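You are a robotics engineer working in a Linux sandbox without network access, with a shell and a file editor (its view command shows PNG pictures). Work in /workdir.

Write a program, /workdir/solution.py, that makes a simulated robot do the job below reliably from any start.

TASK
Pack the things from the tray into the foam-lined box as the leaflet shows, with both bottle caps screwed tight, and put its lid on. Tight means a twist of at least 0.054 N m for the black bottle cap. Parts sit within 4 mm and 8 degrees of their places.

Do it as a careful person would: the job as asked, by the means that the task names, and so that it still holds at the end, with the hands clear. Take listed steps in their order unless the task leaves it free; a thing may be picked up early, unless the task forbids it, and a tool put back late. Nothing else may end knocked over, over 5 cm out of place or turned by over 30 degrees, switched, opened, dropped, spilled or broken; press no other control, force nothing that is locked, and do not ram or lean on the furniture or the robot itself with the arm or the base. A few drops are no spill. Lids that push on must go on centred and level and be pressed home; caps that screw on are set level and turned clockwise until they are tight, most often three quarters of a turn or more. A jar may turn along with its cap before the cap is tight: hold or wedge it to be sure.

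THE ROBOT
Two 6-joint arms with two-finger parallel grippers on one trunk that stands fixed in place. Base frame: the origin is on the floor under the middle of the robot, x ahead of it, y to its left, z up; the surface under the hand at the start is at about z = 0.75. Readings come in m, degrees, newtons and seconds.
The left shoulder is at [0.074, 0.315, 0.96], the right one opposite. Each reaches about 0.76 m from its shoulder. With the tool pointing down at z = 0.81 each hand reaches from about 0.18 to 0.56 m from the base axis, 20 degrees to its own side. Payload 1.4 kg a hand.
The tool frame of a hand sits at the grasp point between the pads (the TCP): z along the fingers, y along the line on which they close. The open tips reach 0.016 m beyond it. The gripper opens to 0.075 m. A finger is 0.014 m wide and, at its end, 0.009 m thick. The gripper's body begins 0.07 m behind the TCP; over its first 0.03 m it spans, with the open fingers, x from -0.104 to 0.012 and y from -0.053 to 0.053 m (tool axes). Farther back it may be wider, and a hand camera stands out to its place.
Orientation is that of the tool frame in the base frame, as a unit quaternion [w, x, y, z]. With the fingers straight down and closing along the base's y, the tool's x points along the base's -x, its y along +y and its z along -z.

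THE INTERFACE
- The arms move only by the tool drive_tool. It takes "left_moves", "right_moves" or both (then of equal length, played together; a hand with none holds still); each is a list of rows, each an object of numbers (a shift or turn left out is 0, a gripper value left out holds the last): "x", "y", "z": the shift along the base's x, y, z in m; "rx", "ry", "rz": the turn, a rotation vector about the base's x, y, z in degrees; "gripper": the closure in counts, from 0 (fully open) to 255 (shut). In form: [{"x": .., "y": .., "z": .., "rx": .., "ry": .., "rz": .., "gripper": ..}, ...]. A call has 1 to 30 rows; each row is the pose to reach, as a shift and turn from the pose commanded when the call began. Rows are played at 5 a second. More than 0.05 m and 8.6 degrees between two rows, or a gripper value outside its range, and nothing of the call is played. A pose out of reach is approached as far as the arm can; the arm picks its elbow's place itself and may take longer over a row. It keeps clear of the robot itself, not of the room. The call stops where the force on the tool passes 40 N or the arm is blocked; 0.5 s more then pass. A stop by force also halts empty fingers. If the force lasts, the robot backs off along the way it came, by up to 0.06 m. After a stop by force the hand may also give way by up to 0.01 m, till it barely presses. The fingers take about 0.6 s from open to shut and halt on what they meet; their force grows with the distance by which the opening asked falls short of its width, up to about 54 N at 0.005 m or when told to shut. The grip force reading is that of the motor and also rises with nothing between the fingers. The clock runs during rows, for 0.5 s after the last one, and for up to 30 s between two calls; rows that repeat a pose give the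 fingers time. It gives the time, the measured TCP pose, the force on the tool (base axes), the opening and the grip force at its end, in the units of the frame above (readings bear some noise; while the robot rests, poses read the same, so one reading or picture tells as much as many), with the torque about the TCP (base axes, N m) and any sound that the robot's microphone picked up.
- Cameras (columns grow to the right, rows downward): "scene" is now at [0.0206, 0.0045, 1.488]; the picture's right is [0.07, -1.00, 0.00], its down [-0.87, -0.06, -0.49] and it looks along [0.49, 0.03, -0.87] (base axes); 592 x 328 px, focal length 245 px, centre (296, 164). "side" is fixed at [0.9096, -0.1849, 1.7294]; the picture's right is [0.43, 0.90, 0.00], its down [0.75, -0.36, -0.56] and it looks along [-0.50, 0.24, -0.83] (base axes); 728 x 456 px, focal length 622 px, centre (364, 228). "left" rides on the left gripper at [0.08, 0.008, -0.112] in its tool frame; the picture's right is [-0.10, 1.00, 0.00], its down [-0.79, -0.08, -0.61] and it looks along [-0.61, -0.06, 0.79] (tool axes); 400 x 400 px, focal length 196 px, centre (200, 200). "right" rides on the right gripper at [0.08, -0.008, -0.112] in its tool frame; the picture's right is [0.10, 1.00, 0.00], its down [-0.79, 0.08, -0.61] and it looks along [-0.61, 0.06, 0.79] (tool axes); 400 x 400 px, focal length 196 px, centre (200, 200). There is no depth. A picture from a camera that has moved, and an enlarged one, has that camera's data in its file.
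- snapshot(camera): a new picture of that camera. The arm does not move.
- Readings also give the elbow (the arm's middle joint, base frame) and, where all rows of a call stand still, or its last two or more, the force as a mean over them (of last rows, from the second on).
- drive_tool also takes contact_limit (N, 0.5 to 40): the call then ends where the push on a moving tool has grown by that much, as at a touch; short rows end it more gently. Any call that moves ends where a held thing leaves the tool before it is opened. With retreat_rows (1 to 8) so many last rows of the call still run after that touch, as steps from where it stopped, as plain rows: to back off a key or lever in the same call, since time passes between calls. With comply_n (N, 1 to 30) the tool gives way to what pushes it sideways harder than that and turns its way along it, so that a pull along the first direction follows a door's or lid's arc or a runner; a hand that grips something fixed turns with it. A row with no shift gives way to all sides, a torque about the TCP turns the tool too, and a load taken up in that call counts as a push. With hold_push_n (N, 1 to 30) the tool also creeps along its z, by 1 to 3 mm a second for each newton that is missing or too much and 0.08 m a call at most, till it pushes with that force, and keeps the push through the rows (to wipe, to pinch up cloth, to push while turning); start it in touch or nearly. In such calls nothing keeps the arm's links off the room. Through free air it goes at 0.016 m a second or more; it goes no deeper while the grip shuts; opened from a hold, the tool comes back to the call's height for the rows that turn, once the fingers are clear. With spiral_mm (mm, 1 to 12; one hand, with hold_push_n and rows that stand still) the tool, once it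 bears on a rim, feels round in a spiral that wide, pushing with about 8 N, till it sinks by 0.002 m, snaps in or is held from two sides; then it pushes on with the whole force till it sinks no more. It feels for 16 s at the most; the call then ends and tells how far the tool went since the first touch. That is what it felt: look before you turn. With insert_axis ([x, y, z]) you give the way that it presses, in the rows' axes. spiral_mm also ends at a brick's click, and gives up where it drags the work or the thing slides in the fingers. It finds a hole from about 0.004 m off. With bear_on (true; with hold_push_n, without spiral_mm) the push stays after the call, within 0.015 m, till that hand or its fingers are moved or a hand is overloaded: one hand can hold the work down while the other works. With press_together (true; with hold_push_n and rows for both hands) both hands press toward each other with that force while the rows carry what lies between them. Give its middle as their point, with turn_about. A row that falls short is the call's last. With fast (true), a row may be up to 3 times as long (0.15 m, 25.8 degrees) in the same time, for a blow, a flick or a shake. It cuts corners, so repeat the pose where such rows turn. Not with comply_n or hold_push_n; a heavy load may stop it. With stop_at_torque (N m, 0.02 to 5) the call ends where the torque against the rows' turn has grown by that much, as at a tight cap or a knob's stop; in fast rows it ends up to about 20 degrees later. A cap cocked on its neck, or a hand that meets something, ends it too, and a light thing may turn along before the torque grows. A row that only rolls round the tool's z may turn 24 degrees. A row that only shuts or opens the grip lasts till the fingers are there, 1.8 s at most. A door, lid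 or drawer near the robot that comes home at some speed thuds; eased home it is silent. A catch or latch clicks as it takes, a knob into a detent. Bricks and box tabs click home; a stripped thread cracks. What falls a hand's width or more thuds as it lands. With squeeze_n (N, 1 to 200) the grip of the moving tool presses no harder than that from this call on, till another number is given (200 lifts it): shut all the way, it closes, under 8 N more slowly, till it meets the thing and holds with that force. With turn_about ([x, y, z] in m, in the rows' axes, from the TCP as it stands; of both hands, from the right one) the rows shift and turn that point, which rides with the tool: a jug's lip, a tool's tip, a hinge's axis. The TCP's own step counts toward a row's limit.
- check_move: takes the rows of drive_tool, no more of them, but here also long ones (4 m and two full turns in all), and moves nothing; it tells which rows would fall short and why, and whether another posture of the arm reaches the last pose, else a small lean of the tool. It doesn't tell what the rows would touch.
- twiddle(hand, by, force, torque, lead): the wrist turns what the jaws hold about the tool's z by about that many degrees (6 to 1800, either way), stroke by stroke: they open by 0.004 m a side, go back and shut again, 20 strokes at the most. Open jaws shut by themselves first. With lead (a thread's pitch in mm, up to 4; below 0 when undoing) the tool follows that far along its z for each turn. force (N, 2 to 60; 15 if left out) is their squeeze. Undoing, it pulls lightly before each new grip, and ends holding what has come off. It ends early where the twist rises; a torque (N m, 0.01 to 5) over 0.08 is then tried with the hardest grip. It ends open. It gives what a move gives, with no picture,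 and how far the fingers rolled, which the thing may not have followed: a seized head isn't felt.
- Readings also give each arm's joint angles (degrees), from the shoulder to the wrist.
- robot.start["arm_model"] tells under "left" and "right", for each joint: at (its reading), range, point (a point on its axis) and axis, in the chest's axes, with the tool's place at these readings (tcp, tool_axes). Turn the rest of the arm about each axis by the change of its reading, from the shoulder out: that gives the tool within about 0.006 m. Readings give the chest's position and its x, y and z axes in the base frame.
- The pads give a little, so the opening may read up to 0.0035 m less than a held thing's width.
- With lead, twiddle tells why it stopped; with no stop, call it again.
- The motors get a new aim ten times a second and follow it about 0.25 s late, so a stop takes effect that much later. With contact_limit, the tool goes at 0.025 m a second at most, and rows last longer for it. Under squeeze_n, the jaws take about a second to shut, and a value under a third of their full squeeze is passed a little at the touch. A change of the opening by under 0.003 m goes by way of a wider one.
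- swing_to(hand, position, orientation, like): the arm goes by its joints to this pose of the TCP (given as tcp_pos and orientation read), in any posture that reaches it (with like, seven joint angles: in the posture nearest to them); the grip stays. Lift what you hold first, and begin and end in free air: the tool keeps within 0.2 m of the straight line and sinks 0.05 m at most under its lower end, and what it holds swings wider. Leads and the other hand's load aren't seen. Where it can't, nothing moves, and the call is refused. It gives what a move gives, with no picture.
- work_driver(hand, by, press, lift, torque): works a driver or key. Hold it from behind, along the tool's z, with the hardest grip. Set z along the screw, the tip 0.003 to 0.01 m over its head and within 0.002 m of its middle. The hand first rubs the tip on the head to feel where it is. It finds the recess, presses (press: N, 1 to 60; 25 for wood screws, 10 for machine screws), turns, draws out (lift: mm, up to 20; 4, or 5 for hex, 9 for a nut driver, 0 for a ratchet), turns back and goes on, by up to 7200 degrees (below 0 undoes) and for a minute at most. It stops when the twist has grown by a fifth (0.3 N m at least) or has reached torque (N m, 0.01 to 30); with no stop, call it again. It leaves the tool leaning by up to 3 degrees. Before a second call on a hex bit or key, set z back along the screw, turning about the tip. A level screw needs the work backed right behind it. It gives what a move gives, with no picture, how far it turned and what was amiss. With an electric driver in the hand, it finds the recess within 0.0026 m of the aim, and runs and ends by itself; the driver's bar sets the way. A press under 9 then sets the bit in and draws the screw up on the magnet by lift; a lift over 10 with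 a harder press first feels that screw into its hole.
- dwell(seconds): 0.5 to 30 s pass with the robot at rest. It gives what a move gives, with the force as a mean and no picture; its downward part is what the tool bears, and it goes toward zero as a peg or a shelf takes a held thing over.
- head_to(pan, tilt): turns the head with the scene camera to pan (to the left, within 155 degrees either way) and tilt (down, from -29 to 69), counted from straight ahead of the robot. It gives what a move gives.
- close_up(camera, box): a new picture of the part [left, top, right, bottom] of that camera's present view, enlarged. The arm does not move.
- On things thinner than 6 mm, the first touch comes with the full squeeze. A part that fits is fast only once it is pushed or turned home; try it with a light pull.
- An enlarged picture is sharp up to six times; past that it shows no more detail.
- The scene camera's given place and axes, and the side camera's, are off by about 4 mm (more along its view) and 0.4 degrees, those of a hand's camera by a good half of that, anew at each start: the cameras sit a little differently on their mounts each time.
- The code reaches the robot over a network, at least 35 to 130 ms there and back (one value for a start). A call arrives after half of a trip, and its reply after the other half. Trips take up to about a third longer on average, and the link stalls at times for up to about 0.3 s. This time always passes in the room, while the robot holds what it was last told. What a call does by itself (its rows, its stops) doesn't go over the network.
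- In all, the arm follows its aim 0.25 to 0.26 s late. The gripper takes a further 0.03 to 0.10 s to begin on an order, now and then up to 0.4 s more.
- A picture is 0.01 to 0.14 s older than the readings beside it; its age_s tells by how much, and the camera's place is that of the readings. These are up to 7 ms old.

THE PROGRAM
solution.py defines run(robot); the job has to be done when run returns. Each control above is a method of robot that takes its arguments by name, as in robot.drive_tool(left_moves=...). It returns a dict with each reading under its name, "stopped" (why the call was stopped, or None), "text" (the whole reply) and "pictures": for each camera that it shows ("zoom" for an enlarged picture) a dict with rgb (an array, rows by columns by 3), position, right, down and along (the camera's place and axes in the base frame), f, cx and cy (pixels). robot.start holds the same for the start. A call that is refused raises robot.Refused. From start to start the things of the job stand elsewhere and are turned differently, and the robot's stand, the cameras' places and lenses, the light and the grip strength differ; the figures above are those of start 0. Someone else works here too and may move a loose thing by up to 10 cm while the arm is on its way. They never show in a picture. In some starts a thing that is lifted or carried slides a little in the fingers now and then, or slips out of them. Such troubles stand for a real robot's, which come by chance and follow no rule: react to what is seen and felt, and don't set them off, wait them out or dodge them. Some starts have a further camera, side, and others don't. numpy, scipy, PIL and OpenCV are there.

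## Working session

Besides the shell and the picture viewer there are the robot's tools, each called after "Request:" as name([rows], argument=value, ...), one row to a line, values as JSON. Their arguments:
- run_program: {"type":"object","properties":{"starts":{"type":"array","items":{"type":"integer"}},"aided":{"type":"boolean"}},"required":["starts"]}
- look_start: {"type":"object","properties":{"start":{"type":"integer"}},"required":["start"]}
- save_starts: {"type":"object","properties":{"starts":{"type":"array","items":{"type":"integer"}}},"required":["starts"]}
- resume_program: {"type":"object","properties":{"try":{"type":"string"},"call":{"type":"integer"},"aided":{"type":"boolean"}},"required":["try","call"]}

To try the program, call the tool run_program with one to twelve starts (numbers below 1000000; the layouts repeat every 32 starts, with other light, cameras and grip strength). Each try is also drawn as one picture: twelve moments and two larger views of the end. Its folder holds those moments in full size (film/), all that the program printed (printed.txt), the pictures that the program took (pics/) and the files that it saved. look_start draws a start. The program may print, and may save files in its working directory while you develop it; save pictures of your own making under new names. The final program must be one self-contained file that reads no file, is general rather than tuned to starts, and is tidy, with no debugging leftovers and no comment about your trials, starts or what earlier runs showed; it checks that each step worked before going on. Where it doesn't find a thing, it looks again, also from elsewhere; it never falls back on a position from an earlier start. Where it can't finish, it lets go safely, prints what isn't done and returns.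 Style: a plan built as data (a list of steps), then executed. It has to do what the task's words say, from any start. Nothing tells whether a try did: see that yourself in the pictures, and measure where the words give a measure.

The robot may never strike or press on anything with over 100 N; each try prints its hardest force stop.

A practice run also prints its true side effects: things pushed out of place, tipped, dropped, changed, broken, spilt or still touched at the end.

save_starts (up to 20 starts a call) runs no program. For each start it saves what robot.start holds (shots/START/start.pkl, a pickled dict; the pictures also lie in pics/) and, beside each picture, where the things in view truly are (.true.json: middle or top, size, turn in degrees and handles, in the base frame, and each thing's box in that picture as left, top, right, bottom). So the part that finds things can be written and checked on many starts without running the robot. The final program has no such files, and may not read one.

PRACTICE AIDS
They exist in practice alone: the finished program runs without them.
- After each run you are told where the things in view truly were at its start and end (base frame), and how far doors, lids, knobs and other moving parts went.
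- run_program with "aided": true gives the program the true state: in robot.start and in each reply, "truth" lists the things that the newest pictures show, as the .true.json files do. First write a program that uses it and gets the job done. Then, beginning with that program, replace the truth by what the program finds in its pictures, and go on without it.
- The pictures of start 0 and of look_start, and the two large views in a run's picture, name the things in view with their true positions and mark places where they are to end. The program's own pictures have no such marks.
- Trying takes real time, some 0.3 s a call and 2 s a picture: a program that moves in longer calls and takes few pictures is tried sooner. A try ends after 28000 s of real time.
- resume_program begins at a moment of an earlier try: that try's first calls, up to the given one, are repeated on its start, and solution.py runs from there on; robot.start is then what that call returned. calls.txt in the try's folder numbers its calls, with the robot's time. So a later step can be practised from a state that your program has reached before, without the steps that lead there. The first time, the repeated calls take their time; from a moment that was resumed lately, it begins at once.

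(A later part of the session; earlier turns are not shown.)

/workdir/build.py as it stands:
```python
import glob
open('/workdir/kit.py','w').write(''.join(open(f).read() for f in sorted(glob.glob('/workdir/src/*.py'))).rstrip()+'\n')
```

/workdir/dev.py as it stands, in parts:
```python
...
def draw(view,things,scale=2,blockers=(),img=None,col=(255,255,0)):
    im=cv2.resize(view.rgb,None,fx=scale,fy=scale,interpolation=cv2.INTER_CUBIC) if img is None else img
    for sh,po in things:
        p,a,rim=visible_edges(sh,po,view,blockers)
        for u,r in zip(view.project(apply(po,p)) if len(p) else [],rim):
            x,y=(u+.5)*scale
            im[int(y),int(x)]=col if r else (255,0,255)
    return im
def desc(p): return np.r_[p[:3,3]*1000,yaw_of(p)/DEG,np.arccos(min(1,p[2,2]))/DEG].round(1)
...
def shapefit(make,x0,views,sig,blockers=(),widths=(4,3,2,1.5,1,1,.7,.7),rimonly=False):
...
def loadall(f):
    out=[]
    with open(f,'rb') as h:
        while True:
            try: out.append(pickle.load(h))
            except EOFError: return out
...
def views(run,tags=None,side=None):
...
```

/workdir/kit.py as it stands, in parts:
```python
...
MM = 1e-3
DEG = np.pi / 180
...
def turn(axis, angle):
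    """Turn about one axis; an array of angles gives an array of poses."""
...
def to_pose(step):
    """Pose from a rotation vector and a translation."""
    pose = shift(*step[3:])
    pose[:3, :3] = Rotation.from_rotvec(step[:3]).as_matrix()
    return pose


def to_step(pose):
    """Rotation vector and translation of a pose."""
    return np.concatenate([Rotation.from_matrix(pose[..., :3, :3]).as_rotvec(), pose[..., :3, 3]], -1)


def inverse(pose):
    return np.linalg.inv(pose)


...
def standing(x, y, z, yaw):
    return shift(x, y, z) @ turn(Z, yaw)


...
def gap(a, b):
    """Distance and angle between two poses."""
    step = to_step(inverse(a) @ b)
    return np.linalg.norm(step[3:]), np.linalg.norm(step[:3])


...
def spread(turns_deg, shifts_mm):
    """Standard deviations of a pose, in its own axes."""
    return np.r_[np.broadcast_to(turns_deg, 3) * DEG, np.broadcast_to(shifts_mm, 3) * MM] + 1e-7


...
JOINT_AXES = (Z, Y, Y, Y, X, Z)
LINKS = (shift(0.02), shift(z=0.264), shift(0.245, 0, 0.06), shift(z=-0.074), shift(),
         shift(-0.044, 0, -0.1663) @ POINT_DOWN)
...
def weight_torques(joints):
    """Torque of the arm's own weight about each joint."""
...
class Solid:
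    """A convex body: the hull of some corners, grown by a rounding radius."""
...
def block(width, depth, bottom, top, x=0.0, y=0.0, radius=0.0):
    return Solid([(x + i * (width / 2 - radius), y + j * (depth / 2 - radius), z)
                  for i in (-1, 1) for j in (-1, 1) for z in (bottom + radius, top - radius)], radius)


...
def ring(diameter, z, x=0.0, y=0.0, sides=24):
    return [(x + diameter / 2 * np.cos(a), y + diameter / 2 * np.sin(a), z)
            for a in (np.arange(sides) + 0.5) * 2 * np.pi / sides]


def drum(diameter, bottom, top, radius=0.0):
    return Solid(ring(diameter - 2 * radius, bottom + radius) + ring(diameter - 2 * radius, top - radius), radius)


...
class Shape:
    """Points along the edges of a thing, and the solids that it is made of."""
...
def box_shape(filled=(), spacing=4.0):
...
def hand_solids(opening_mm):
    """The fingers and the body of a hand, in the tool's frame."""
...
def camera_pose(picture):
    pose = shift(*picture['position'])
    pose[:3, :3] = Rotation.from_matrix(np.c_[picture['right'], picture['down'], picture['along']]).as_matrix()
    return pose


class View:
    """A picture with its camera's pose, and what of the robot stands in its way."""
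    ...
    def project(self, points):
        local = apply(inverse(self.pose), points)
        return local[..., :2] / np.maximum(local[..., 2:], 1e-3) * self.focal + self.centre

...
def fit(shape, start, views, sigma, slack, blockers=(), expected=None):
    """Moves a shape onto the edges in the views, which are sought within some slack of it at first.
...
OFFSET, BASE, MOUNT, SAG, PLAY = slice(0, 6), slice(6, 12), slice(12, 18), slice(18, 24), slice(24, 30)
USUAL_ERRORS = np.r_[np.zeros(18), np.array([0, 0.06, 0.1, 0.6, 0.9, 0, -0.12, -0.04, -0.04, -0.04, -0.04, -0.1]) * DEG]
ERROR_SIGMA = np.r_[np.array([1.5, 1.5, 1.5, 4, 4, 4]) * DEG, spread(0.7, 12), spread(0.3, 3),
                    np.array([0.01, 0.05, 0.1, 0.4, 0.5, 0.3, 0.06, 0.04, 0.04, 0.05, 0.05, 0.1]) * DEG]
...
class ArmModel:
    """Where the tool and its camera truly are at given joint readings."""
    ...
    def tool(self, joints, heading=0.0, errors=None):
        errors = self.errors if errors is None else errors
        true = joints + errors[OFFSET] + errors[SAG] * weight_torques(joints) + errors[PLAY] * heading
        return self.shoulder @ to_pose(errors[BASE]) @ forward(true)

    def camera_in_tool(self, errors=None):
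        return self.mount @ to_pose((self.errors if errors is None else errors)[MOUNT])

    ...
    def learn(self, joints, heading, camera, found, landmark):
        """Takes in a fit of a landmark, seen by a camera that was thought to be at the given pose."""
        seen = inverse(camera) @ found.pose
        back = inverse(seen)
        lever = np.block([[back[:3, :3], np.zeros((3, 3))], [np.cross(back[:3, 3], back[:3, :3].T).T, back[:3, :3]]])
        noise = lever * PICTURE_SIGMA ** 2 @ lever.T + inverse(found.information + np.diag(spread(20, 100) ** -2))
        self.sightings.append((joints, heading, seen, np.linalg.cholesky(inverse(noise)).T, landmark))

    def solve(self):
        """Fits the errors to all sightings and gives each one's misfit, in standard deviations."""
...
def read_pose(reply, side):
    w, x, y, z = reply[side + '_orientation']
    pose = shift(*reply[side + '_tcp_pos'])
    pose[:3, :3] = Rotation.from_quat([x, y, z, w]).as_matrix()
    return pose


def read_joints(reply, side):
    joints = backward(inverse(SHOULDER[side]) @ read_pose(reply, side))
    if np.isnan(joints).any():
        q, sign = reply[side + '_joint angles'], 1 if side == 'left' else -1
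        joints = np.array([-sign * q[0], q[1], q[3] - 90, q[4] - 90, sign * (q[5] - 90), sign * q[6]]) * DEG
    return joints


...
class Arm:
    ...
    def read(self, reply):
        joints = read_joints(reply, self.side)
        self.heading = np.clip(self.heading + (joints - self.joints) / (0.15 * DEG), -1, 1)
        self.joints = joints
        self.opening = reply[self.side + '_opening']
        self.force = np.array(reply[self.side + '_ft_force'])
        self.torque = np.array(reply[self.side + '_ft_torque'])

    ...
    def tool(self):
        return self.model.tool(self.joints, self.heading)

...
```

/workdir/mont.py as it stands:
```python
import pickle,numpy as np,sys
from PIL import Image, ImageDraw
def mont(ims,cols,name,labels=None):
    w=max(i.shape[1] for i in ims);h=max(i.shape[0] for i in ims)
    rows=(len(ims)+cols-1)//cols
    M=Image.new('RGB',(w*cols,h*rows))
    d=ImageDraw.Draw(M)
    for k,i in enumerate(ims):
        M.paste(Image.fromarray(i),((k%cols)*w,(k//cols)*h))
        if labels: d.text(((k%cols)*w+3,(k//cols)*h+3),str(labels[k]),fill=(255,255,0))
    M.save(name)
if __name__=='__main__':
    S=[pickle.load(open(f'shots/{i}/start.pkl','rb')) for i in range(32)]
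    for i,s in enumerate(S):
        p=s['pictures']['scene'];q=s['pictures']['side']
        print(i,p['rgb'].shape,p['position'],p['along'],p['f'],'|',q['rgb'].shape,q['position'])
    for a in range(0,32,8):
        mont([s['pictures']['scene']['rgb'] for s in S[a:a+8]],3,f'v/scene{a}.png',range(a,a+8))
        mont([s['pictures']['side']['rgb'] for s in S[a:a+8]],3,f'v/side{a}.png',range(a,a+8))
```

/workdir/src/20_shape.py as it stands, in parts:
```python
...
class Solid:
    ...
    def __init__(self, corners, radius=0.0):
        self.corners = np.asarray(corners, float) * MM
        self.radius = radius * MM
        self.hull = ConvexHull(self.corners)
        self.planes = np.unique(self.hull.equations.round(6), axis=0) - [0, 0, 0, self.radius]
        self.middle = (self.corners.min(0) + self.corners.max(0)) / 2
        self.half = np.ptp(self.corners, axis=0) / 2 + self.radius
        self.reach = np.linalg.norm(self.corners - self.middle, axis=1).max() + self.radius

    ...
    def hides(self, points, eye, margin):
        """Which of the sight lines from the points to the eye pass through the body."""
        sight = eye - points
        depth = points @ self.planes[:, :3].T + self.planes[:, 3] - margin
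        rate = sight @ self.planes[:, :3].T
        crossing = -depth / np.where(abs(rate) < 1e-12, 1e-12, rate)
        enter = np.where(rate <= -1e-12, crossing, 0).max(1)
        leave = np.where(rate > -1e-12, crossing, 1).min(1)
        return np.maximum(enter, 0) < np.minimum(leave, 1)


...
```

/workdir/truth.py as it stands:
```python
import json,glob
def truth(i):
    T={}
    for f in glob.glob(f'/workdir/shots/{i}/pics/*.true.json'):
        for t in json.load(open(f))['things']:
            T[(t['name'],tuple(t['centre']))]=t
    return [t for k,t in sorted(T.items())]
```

```bash
cd /workdir && cat > t9.py <<'EOF'
from dev import *
import kit
from scipy.optimize import least_squares
B=box_shape();sets={}
import os
if not os.path.exists('sets.pkl'):
  out=pickle.load(open('pnp.pkl','rb'))
  for st in out:
    res,Rb,tb=out[st];Bp=np.eye(4);Bp[:3,:3]=Rb;Bp[:3,3]=tb
    for h in ('right','left'):
        if st==1 and h=='right': continue
        M=None;prev=None;hd=np.zeros(6)
        for r in res:
            e=r['e']
            if e['h']!=h: continue
            a=read_joints(e['rd'],h)
            if prev is not None: hd=np.where(abs(a-prev)>.3*DEG,np.sign(a-prev),hd)
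            prev=a;cp=np.eye(4);cp[:3,:3]=e['cR'];cp[:3,3]=e['cp']
            if M is None: M=ArmModel(h,inverse(read_pose(e['rd'],h))@camera_pose(e['pic']))
            if gap(cp,read_pose(e['rd'],h))[1]>3*DEG or r['q']<.35: continue
            rel=np.eye(4);rel[:3,:3]=r['R'];rel[:3,3]=r['t'];t=M.tool(a,hd);v=View(e['pic'],t@M.camera_in_tool(),[(t,hand_solids(0)[:5])])
            f=fit(B,v.pose@rel,[v],spread(10,40),.002)
            if f.support>.7: M.learn(a,hd,v.pose,f,Bp)
        sets[st,h]=M
  for st in (4,17):
    j=pickle.load(open(f'runs/009_start{st}/job.pkl','rb'))
    for h in j.arms: sets[st,h]=j.arms[h].model
  pickle.dump(sets,open('sets.pkl','wb'))
sets=pickle.load(open('sets.pkl','rb'))
def model(M,J,H,x,mode):
    e=x[:30];q=J+e[OFFSET]+e[SAG]*weight_torques(J)+e[PLAY]*H
    if 'gain' in mode: q=q+x[30:36]*(J-np.array([0,.3,0,-.6,0,0]))
    if 'sin' in mode: q=q+x[36:42]*np.sin(J)+x[42:48]*np.cos(J)
    P=M.shoulder@to_pose(e[BASE])
    for i in range(6):
        P=P@turn(JOINT_AXES[i],q[:,i])
        d=x[48+6*i:54+6*i]*np.r_[[('rot' in mode)]*3,[('len' in mode)]*3]
        P=P@to_pose(d)@LINKS[i]
    return P@M.camera_in_tool(e)
U=np.r_[[DEG]*9,[MM]*3,[DEG]*3,[MM]*3,[DEG]*12,[.01]*6,[DEG]*12,([DEG]*3+[MM]*3)*6]
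SG=np.r_[ERROR_SIGMA,[.01]*6,[.5*DEG]*12,np.tile(spread(.5,3),6)];X0=np.r_[USUAL_ERRORS,np.zeros(54)]
for key,M in sets.items():
    J,H,S,W,L=map(np.array,zip(*M.sightings));M.solve();o=[]
    for mode in ('','gain','sin','len','rot'):
        def f(z):
            x=X0+z*SG;return np.r_[(W@to_step(inverse(model(M,J,H,x,mode)@S)@L)[...,None]).ravel(),z]
        s=least_squares(f,np.r_[(M.errors-USUAL_ERRORS)/ERROR_SIGMA,np.zeros(54)],loss='soft_l1',f_scale=2,max_nfev=15);x=(X0+s.x*SG)/U
        o.append('%s %.0f/%.2f'%(mode,s.cost*2,s.fun[:-84].std()))
        if mode=='': x0=x
        if mode=='gain': xg=x
    print(key,len(J),*o,'\n   off',x0[:6].round(1),'base',x0[6:12].round(1),'mount',x0[12:18].round(1),'sag',x0[18:24].round(1),'play',x0[24:30].round(2),'\n   gain',xg[30:36].round(1))
EOF
python t9.py
```

```text
(6, 'right') 26  96/0.82 gain 89/0.79 sin 88/0.77 len 91/0.80 rot 87/0.78 
   off [ 0.3 -0.1 -0.5  1.9 -0.7  2.5] base [-0.1 -0.7  0.1  7.2  1.8 -4.2] mount [-0.2 -0.1 -0.1  0.8 -0.7 -0.7] sag [-0.   0.   0.1  0.6  1.1 -0. ] play [-0.13 -0.04 -0.02 -0.06 -0.05 -0.03] 
   gain [ 0.2 -0.2 -0.1  0.3 -0.2  0.1]
(6, 'left') 26  60/0.60 gain 57/0.58 sin 53/0.56 len 56/0.58 rot 57/0.58 
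   off [ 0.8  0.2  0.3  0.2 -2.3 -3.9] base [ 0.2 -1.1  0.2  0.8 -1.4 -2.3] mount [-0.1 -0.   0.1 -2.8 -1.1 -3.5] sag [-0.   0.   0.   0.4  1.2  0. ] play [-0.12 -0.04 -0.02 -0.02 -0.02 -0.05] 
   gain [ 0.2 -0.   0.2  0.1 -0.3 -0. ]
(7, 'right') 26  100/0.83 gain 98/0.81 sin 91/0.77 len 97/0.81 rot 96/0.81 
   off [ 0.2 -0.5 -0.3 -0.1 -0.6  0.8] base [-0.2 -0.7  0.  -0.3  0.5 -2.5] mount [ 0.  -0.2 -0.2  1.6 -0.1 -1.2] sag [0.  0.1 0.1 0.7 0.6 0. ] play [-0.14 -0.05 -0.03 -0.05 -0.06 -0.18] 
   gain [-0.  -0.1 -0.   0.5  0.2  0. ]
(7, 'left') 21  1503/9.67 gain 1489/9.64 sin 1465/9.50 len 1484/9.56 rot 1479/9.52 
   off [ 0.1  0.4 -1.9  8.1  1.4 -1.3] base [  0.6  -0.7   0.   27.3  -6.7 -10.1] mount [ 0.2 -0.3 -0.1 -2.   1.   0.9] sag [0.  0.  0.2 0.8 0.8 0. ] play [-0.17 -0.06 -0.1  -0.03 -0.07 -0.14] 
   gain [-0.4 -0.7 -0.5  0.2 -0.1 -0.1]
(1, 'left') 26  152/1.04 gain 149/1.04 sin 148/1.03 len 148/1.03 rot 144/1.01 
   off [-0.2 -0.   0.4 -1.3  1.4  1.9] base [-0.1 -0.6 -0.  -4.7 -1.1 -1.9] mount [-0.2  0.3  0.1  1.3  2.5 -2.5] sag [0.  0.  0.  0.2 0.9 0. ] play [-0.13 -0.05 -0.01 -0.   -0.01 -0.06] 
   gain [-0.   0.2  0.3  0.6  0.1  0. ]
(4, 'left') 10  72/1.11 gain 65/1.04 sin 61/0.98 len 70/1.09 rot 65/1.02 
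   off [ 0.3 -0.1 -1.4 -3.3 -0.4  1.9] base [  0.2  -0.    0.1 -19.3   0.    0.4] mount [-0.  -0.   0.  -1.6  0.5  0.8] sag [ 0.   0.   0.1  0.2  1.2 -0. ] play [-0.05 -0.05 -0.02 -0.02  0.03 -0.08] 
   gain [ 0.3 -0.6  0.1  0.5 -0.4  0.1]
(4, 'right') 10  18/0.48 gain 17/0.47 sin 17/0.46 len 15/0.43 rot 14/0.39 
   off [ 0.6  0.2 -0.4 -0.1 -1.2 -0.4] base [-0.  -0.8  0.1  0.8 -1.1 -0.6] mount [ 0.   0.   0.  -0.8 -0.6 -4.5] sag [ 0.   0.1  0.1  0.5  1.2 -0. ] play [-0.13 -0.02 -0.03 -0.04 -0.06 -0.06] 
   gain [-0.1 -0.2 -0.  -0.  -0.4  0. ]
(17, 'left') 10  35/0.68 gain 35/0.67 sin 34/0.63 len 33/0.64 rot 33/0.64 
   off [ 0.1  0.1  0.  -3.  -1.6  0.3] base [ 0.5 -1.1  0.  -9.8  3.1 -0.1] mount [-0.1 -0.  -0.   1.1  0.1  2.5] sag [-0.   0.1  0.1  0.3  1.1  0. ] play [-0.07 -0.05 -0.03 -0.03  0.05 -0.1 ] 
   gain [ 0.   0.2  0.1  0.  -0.2 -0. ]
(17, 'right') 10  26/0.61 gain 25/0.59 sin 24/0.57 len 24/0.58 rot 18/0.47 
   off [-0.3 -0.2  0.2  0.6  0.5  2. ] base [-0.1 -0.5 -0.1  3.3  2.2 -0.3] mount [-0.1  0.2  0.1  3.   0.4 -1.2] sag [0.  0.1 0.1 0.2 1.  0. ] play [-0.09 -0.05 -0.02 -0.01 -0.04 -0.02] 
   gain [-0.1  0.1  0.4  0.4 -0.1 -0. ]
```

```bash
cd /workdir && cat > t10.py <<'EOF'
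from dev import *
from collections import Counter
V=views('009_start4')+views('009_start17');print(Counter(v.tag for v in V))
ims=[];lab=[]
for k in ['teal','brown','battery','adaptor','heater','charger','white cable','red cable','gel','cream']:
    vs=[v for v in V if k in v.tag]
    for v in vs[:2]: ims.append(cv2.resize(v.rgb,(320,320),interpolation=cv2.INTER_AREA));lab.append(k)
mont(ims,5,'v/a.png',lab)
vs=[v for v in V if v.tag=='lid'];hs=[v for v in V if v.tag=='hand']
mont([v.rgb for v in [vs[1],vs[3],vs[5],vs[4]]+[hs[i] for i in (1,2,4,7)]],4,'v/b.png')
EOF
python t10.py
```

```text
Counter({'cal': 40, 'hand': 18, 'lid': 16, 'survey': 16, 'brown bath oil bottle': 10, 'orange cube charger': 9, 'beige thread carton': 8, 'purple cotton bud carton': 8, 'red cable reel': 7, 'yellow plaster carton': 6, 'white shower gel tube': 6, 'teal mouthwash bottle': 5, 'green hand cream tube': 5, 'pink soap carton': 5, 'white cable reel': 3, 'white mat heater': 3, 'black travel adaptor': 2, 'blue travel battery': 2})
```

View /workdir/v/a.png

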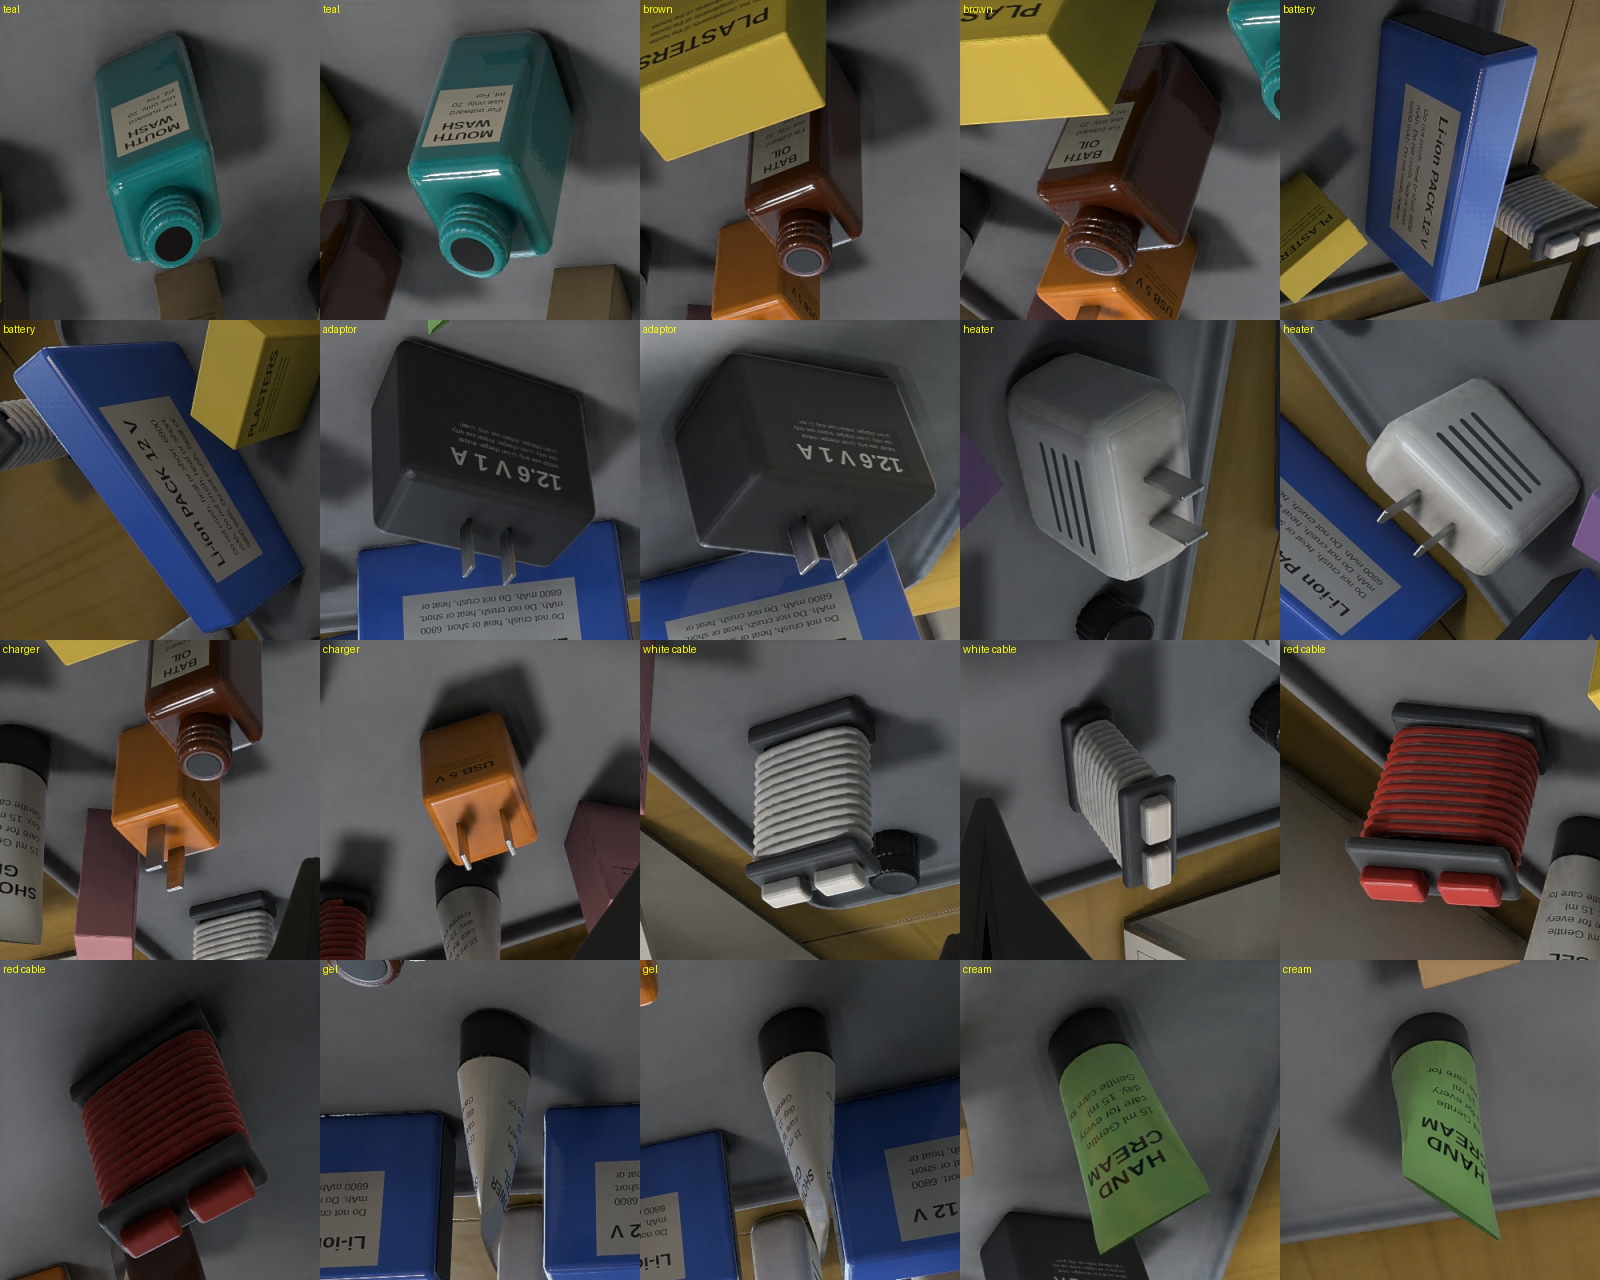

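View /workdir/v/b.png

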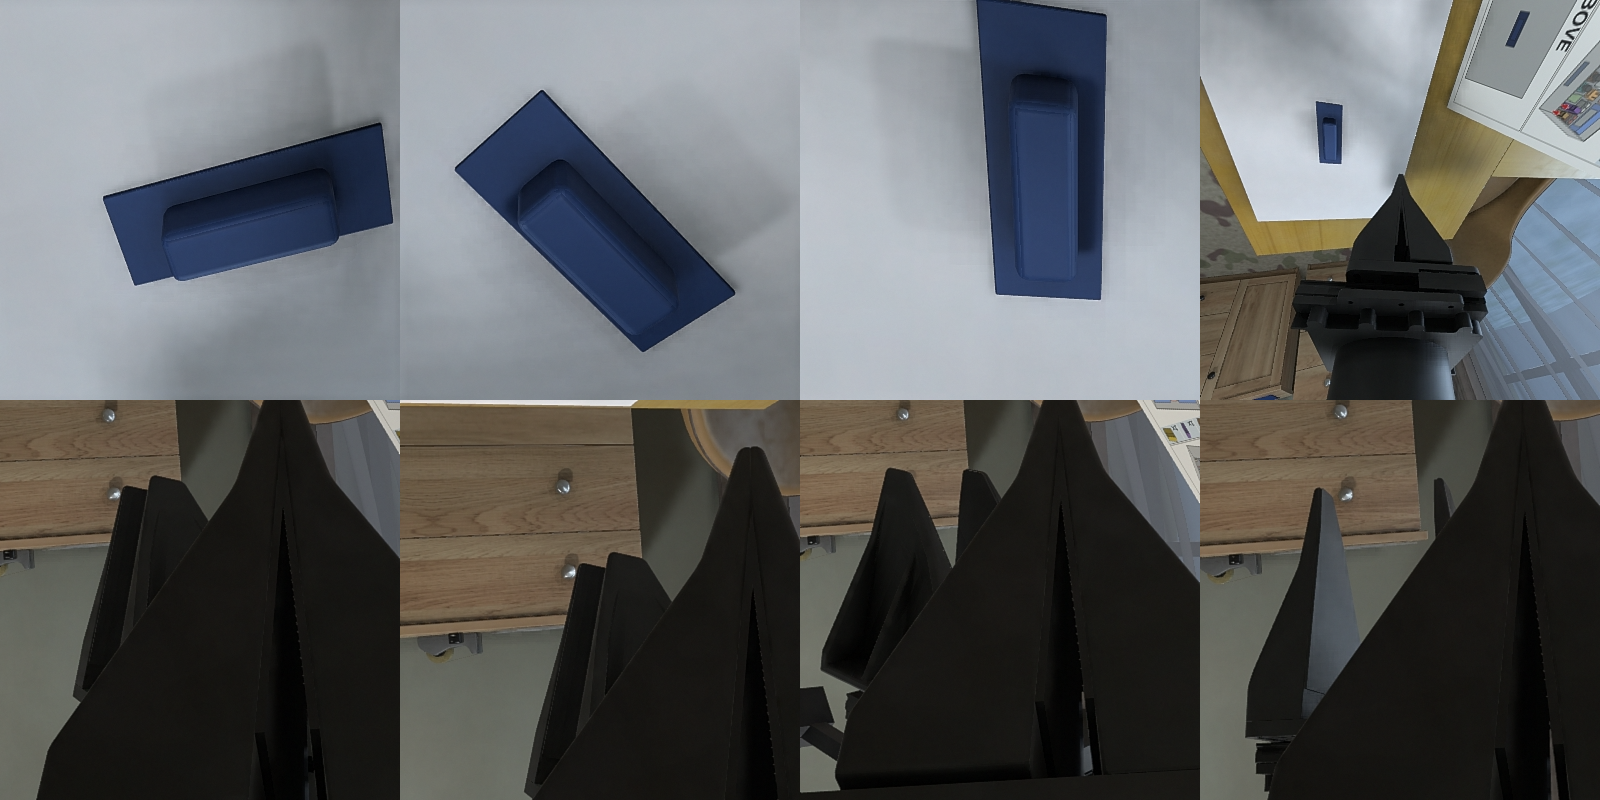

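```bash
cd /workdir && cat > t10.py <<'EOF'
from dev import *
import copy
data=[]
for run in ('009_start4','009_start17'):
    T=loadall(f'runs/{run}/rec.pkl')[0][3]['truth'];V=views(run)
    P=[standing(*t['centre'][:2],t['foot_top_z'][0],t['yaw']*DEG) for t in T]
    for v in V:
        c=[(np.linalg.norm(v.project(t['centre'])-200),i) for i,t in enumerate(T) if t['name']==v.tag]
        if c:
            i=min(c)[1];v.blockers+=[(P[j],[block(t['size'][0]*1e3,t['size'][1]*1e3,0,t['size'][2]*1e3)]) for j,t in enumerate(T) if j!=i]
            data.append((v,P[i]))
def plug(w,d,h): return lambda x:(Shape([block(w,d,0,x[0],radius=x[1])]+[block(x[2],x[3],x[0]-1,h,x=s*x[4]) for s in (-1,1)],spacing=1.5),np.eye(4))
def tube(x):
    a=(np.arange(24)+.5)*np.pi/12
    return Shape([drum(x[0],0,x[1]),Solid(ring(x[2],x[1])+[(x[3]/2*np.cos(t),x[4]/2*np.sin(t),x[5]) for t in a])],spacing=1.5),np.eye(4)
M={'bottle':(lambda x:(Shape([block(24,24,0,x[0],radius=x[1]),drum(x[2],x[0]-1,x[3],x[4])],spacing=1.5),np.eye(4)),[52,2.5,15,63,.7],[2,1,1,1,.3]),
 'battery':(lambda x:(Shape([block(x[0],x[1],0,x[2],radius=x[3])],spacing=1.5),np.eye(4)),[103,23,66,2],[.3,.3,.3,1]),
 'adaptor':(plug(60,30,62),[46,2.5,1.5,6.3,6.3],[2,1,.3,.5,.5]),'heater':(plug(50,27,72),[56,5,1.5,6.3,6.3],[2,2,.3,.5,.5]),'charger':(plug(27,27,56),[40,2.5,1.5,6.3,6.3],[2,1,.3,.5,.5]),
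 'reel':(lambda x:(Shape([block(38,18,0,x[0],radius=x[1]),block(38,18,x[2]-x[0],x[2],radius=x[1]),block(x[3],x[4],0,x[2],radius=x[5])]+[block(x[6],x[7],x[2]-3,x[8],x=s*x[9],radius=1) for s in (-1,1)],spacing=1.5),np.eye(4)),[5,1.5,54,34,15,3,13,7,60,8],[1,.5,2,2,2,1,2,2,.5,1]),
 'tube':(tube,[21,14,21,30,1,76],[1,2,1,1,.3,1]),
 'plaster':(lambda x:(Shape([block(x[0],x[1],0,x[2],radius=x[3])],spacing=1.5),np.eye(4)),[40,18,50,.2],[.3,.3,.3,.1]),}
ims=[]
for k,(make,x,sig) in M.items():
    D=[d for d in data if k in d[0].tag];x0=np.array(x,float);x=x0
    for it in range(3):
        sh=make(x)[0];vs=[];sup=[]
        for v,P in D:
            f=fit(sh,P,[v],spread((.3,.3,1),.8),.0012);w=copy.copy(v);I=inverse(f.pose);w.pose=I@v.pose;w.blockers=[(I@p,s) for p,s in v.blockers];sup.append(f.support)
            if f.count>40: vs.append(w)
        x,sd,q=shapefit(make,x,vs,sig,widths=(4,3,2,1,.7) if it==0 else (1.5,1,.7,.7))
    print(k,len(vs),x.round(1),np.round(sup,2))
    for v in vs[-1:]: ims.append(draw(v,[make(x)],1))
mont(ims,4,'v/a.png')
EOF
python t10.py
```

```text
bottle 13 [52.1  2.6 14.9 62.9  0.6] [0.71 0.59 0.44 0.47 0.51 0.66 0.6  0.31 0.5  0.6  0.45 0.5  0.25 0.21 0.25]
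battery 1 [103.  23.  66.   2.] [0.08 0.  ]
adaptor 2 [46.   2.7  1.7  6.2  6.5] [0.28 0.27]
heater 3 [56.   5.1  1.4  6.6  6.5] [0.55 0.29 0.3 ]
charger 9 [43.   3.   1.3  6.3  6.4] [0.62 0.84 0.53 0.21 0.29 0.12 0.33 0.14 0.19]
reel 10 [ 4.7  1.3 54.  33.5 13.8  1.2 13.7  7.3 60.   8.5] [0.72 0.4  0.81 0.63 0.4  0.4  0.48 0.23 0.48 0.22]
tube 11 [20.8 13.6 21.  30.   1.1 76.1] [0.66 0.23 0.27 0.34 0.41 0.29 0.43 0.4  0.25 0.23 0.23]
plaster 6 [39.9 18.  50.   0.2] [0.82 0.7  0.84 0.35 0.42 0.36]
```

View /workdir/v/a.png

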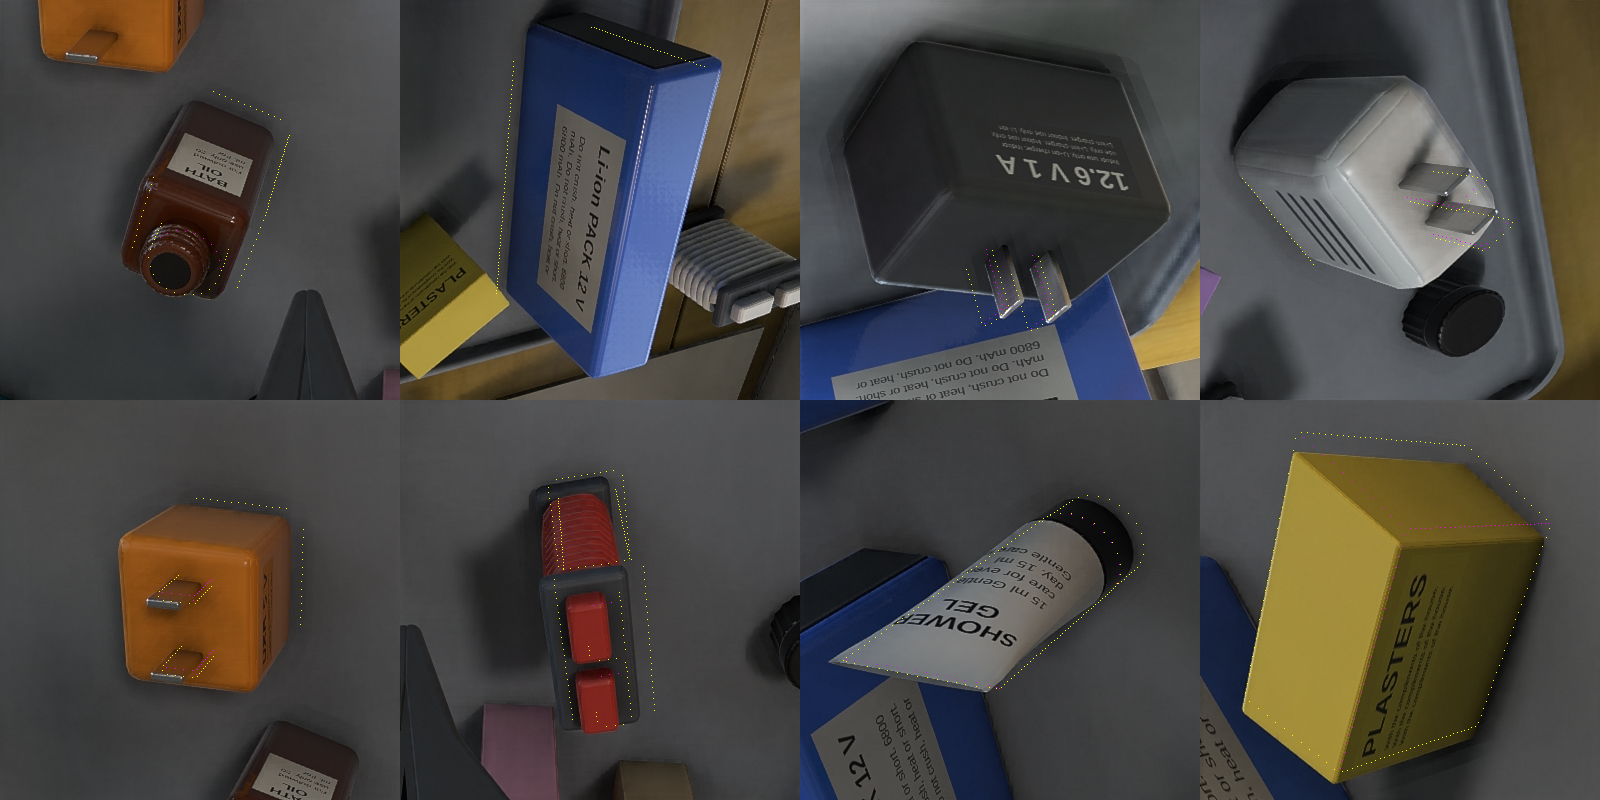

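```bash
cd /workdir && python - <<'EOF'
s=open('src/20_shape.py').read()
s=s.replace("self.planes = np.unique(self.hull.equations.round(6), axis=0) - [0, 0, 0, self.radius]","self.planes = np.unique(self.hull.equations.round(6), axis=0)")
s=s.replace("depth = points @ self.planes[:, :3].T + self.planes[:, 3] - margin","depth = points @ self.planes[:, :3].T + self.planes[:, 3] - margin - self.radius * (1 if margin > 0 else 0.55)")
open('src/20_shape.py','w').write(s)
s=open('t10.py').read()
s=s.replace("    for v in V:\n","""    for i,t in enumerate(T):
        if 'carton' in t['name']:
            f=fit(Shape([block(t['size'][0]*1e3,t['size'][1]*1e3,0,t['size'][2]*1e3)]),P[i],[v for v in V if v.tag==t['name']],spread((0,0,3),(5,5,2)),.004);print(run,t['name'],desc(f.pose)-desc(P[i]),round(f.support,2))
    for v in V:
""")
s=s.replace("f=fit(sh,P,[v],spread((.3,.3,1),.8),.0012)","f=max((fit(sh,P,[v],spread((.3,.3,1),(3,3,1)),sl) for sl in (.002,.004)),key=lambda f:f.support)").replace("f.count>40","f.count>40 and f.support>.35")
open('t10.py','w').write(s)
EOF
python build.py; python t10.py
```

```text
009_start4 pink soap carton [ 1.2  0.9 -0.4  0.5  0. ] 0.74
009_start4 yellow plaster carton [-0.4 -0.2  1.3  1.   0. ] 0.5
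009_start4 purple cotton bud carton [-1.1  2.3 -0.4  0.5  0. ] 0.47
009_start4 beige thread carton [-1.4  0.1  0.9  1.1  0. ] 0.47
009_start17 pink soap carton [2.9 1.5 1.6 0.5 0. ] 0.63
009_start17 yellow plaster carton [ 3.4  1.  -0.3  0.1  0. ] 0.72
009_start17 purple cotton bud carton [2.5 1.1 1.1 1.2 0. ] 0.56
009_start17 beige thread carton [ 2.7  1.7  0.9 -0.7  0. ] 0.57
bottle 15 [52.   2.7 14.1 62.2  0. ] [0.57 0.62 0.56 0.37 0.46 0.47 0.47 0.48 0.7  0.61 0.48 0.45 0.51 0.43 0.56]
battery 2 [103.4  22.9  66.    2.3] [0.84 0.9 ]
adaptor 2 [45.9  2.6  1.4  6.6  6.5] [0.51 0.48]
heater 2 [57.2  5.2  1.4  6.1  6.4] [0.36 0.57 0.33]
charger 9 [40.   2.6  1.3  5.7  6.4] [0.81 0.84 0.83 0.67 0.82 0.82 0.8  0.82 0.66]
reel 9 [ 5.   1.6 54.  33.8 15.1  2.3 13.   8.2 60.2  8.6] [0.58 0.65 0.71 0.57 0.42 0.66 0.49 0.3  0.54 0.69]
tube 11 [21.6 16.9 21.7 29.7  1.3 75.9] [0.79 0.63 0.56 0.59 0.67 0.71 0.56 0.74 0.55 0.58 0.7 ]
plaster 6 [39.9 17.9 50.   0.1] [0.82 0.72 0.86 0.83 0.87 0.83]
```

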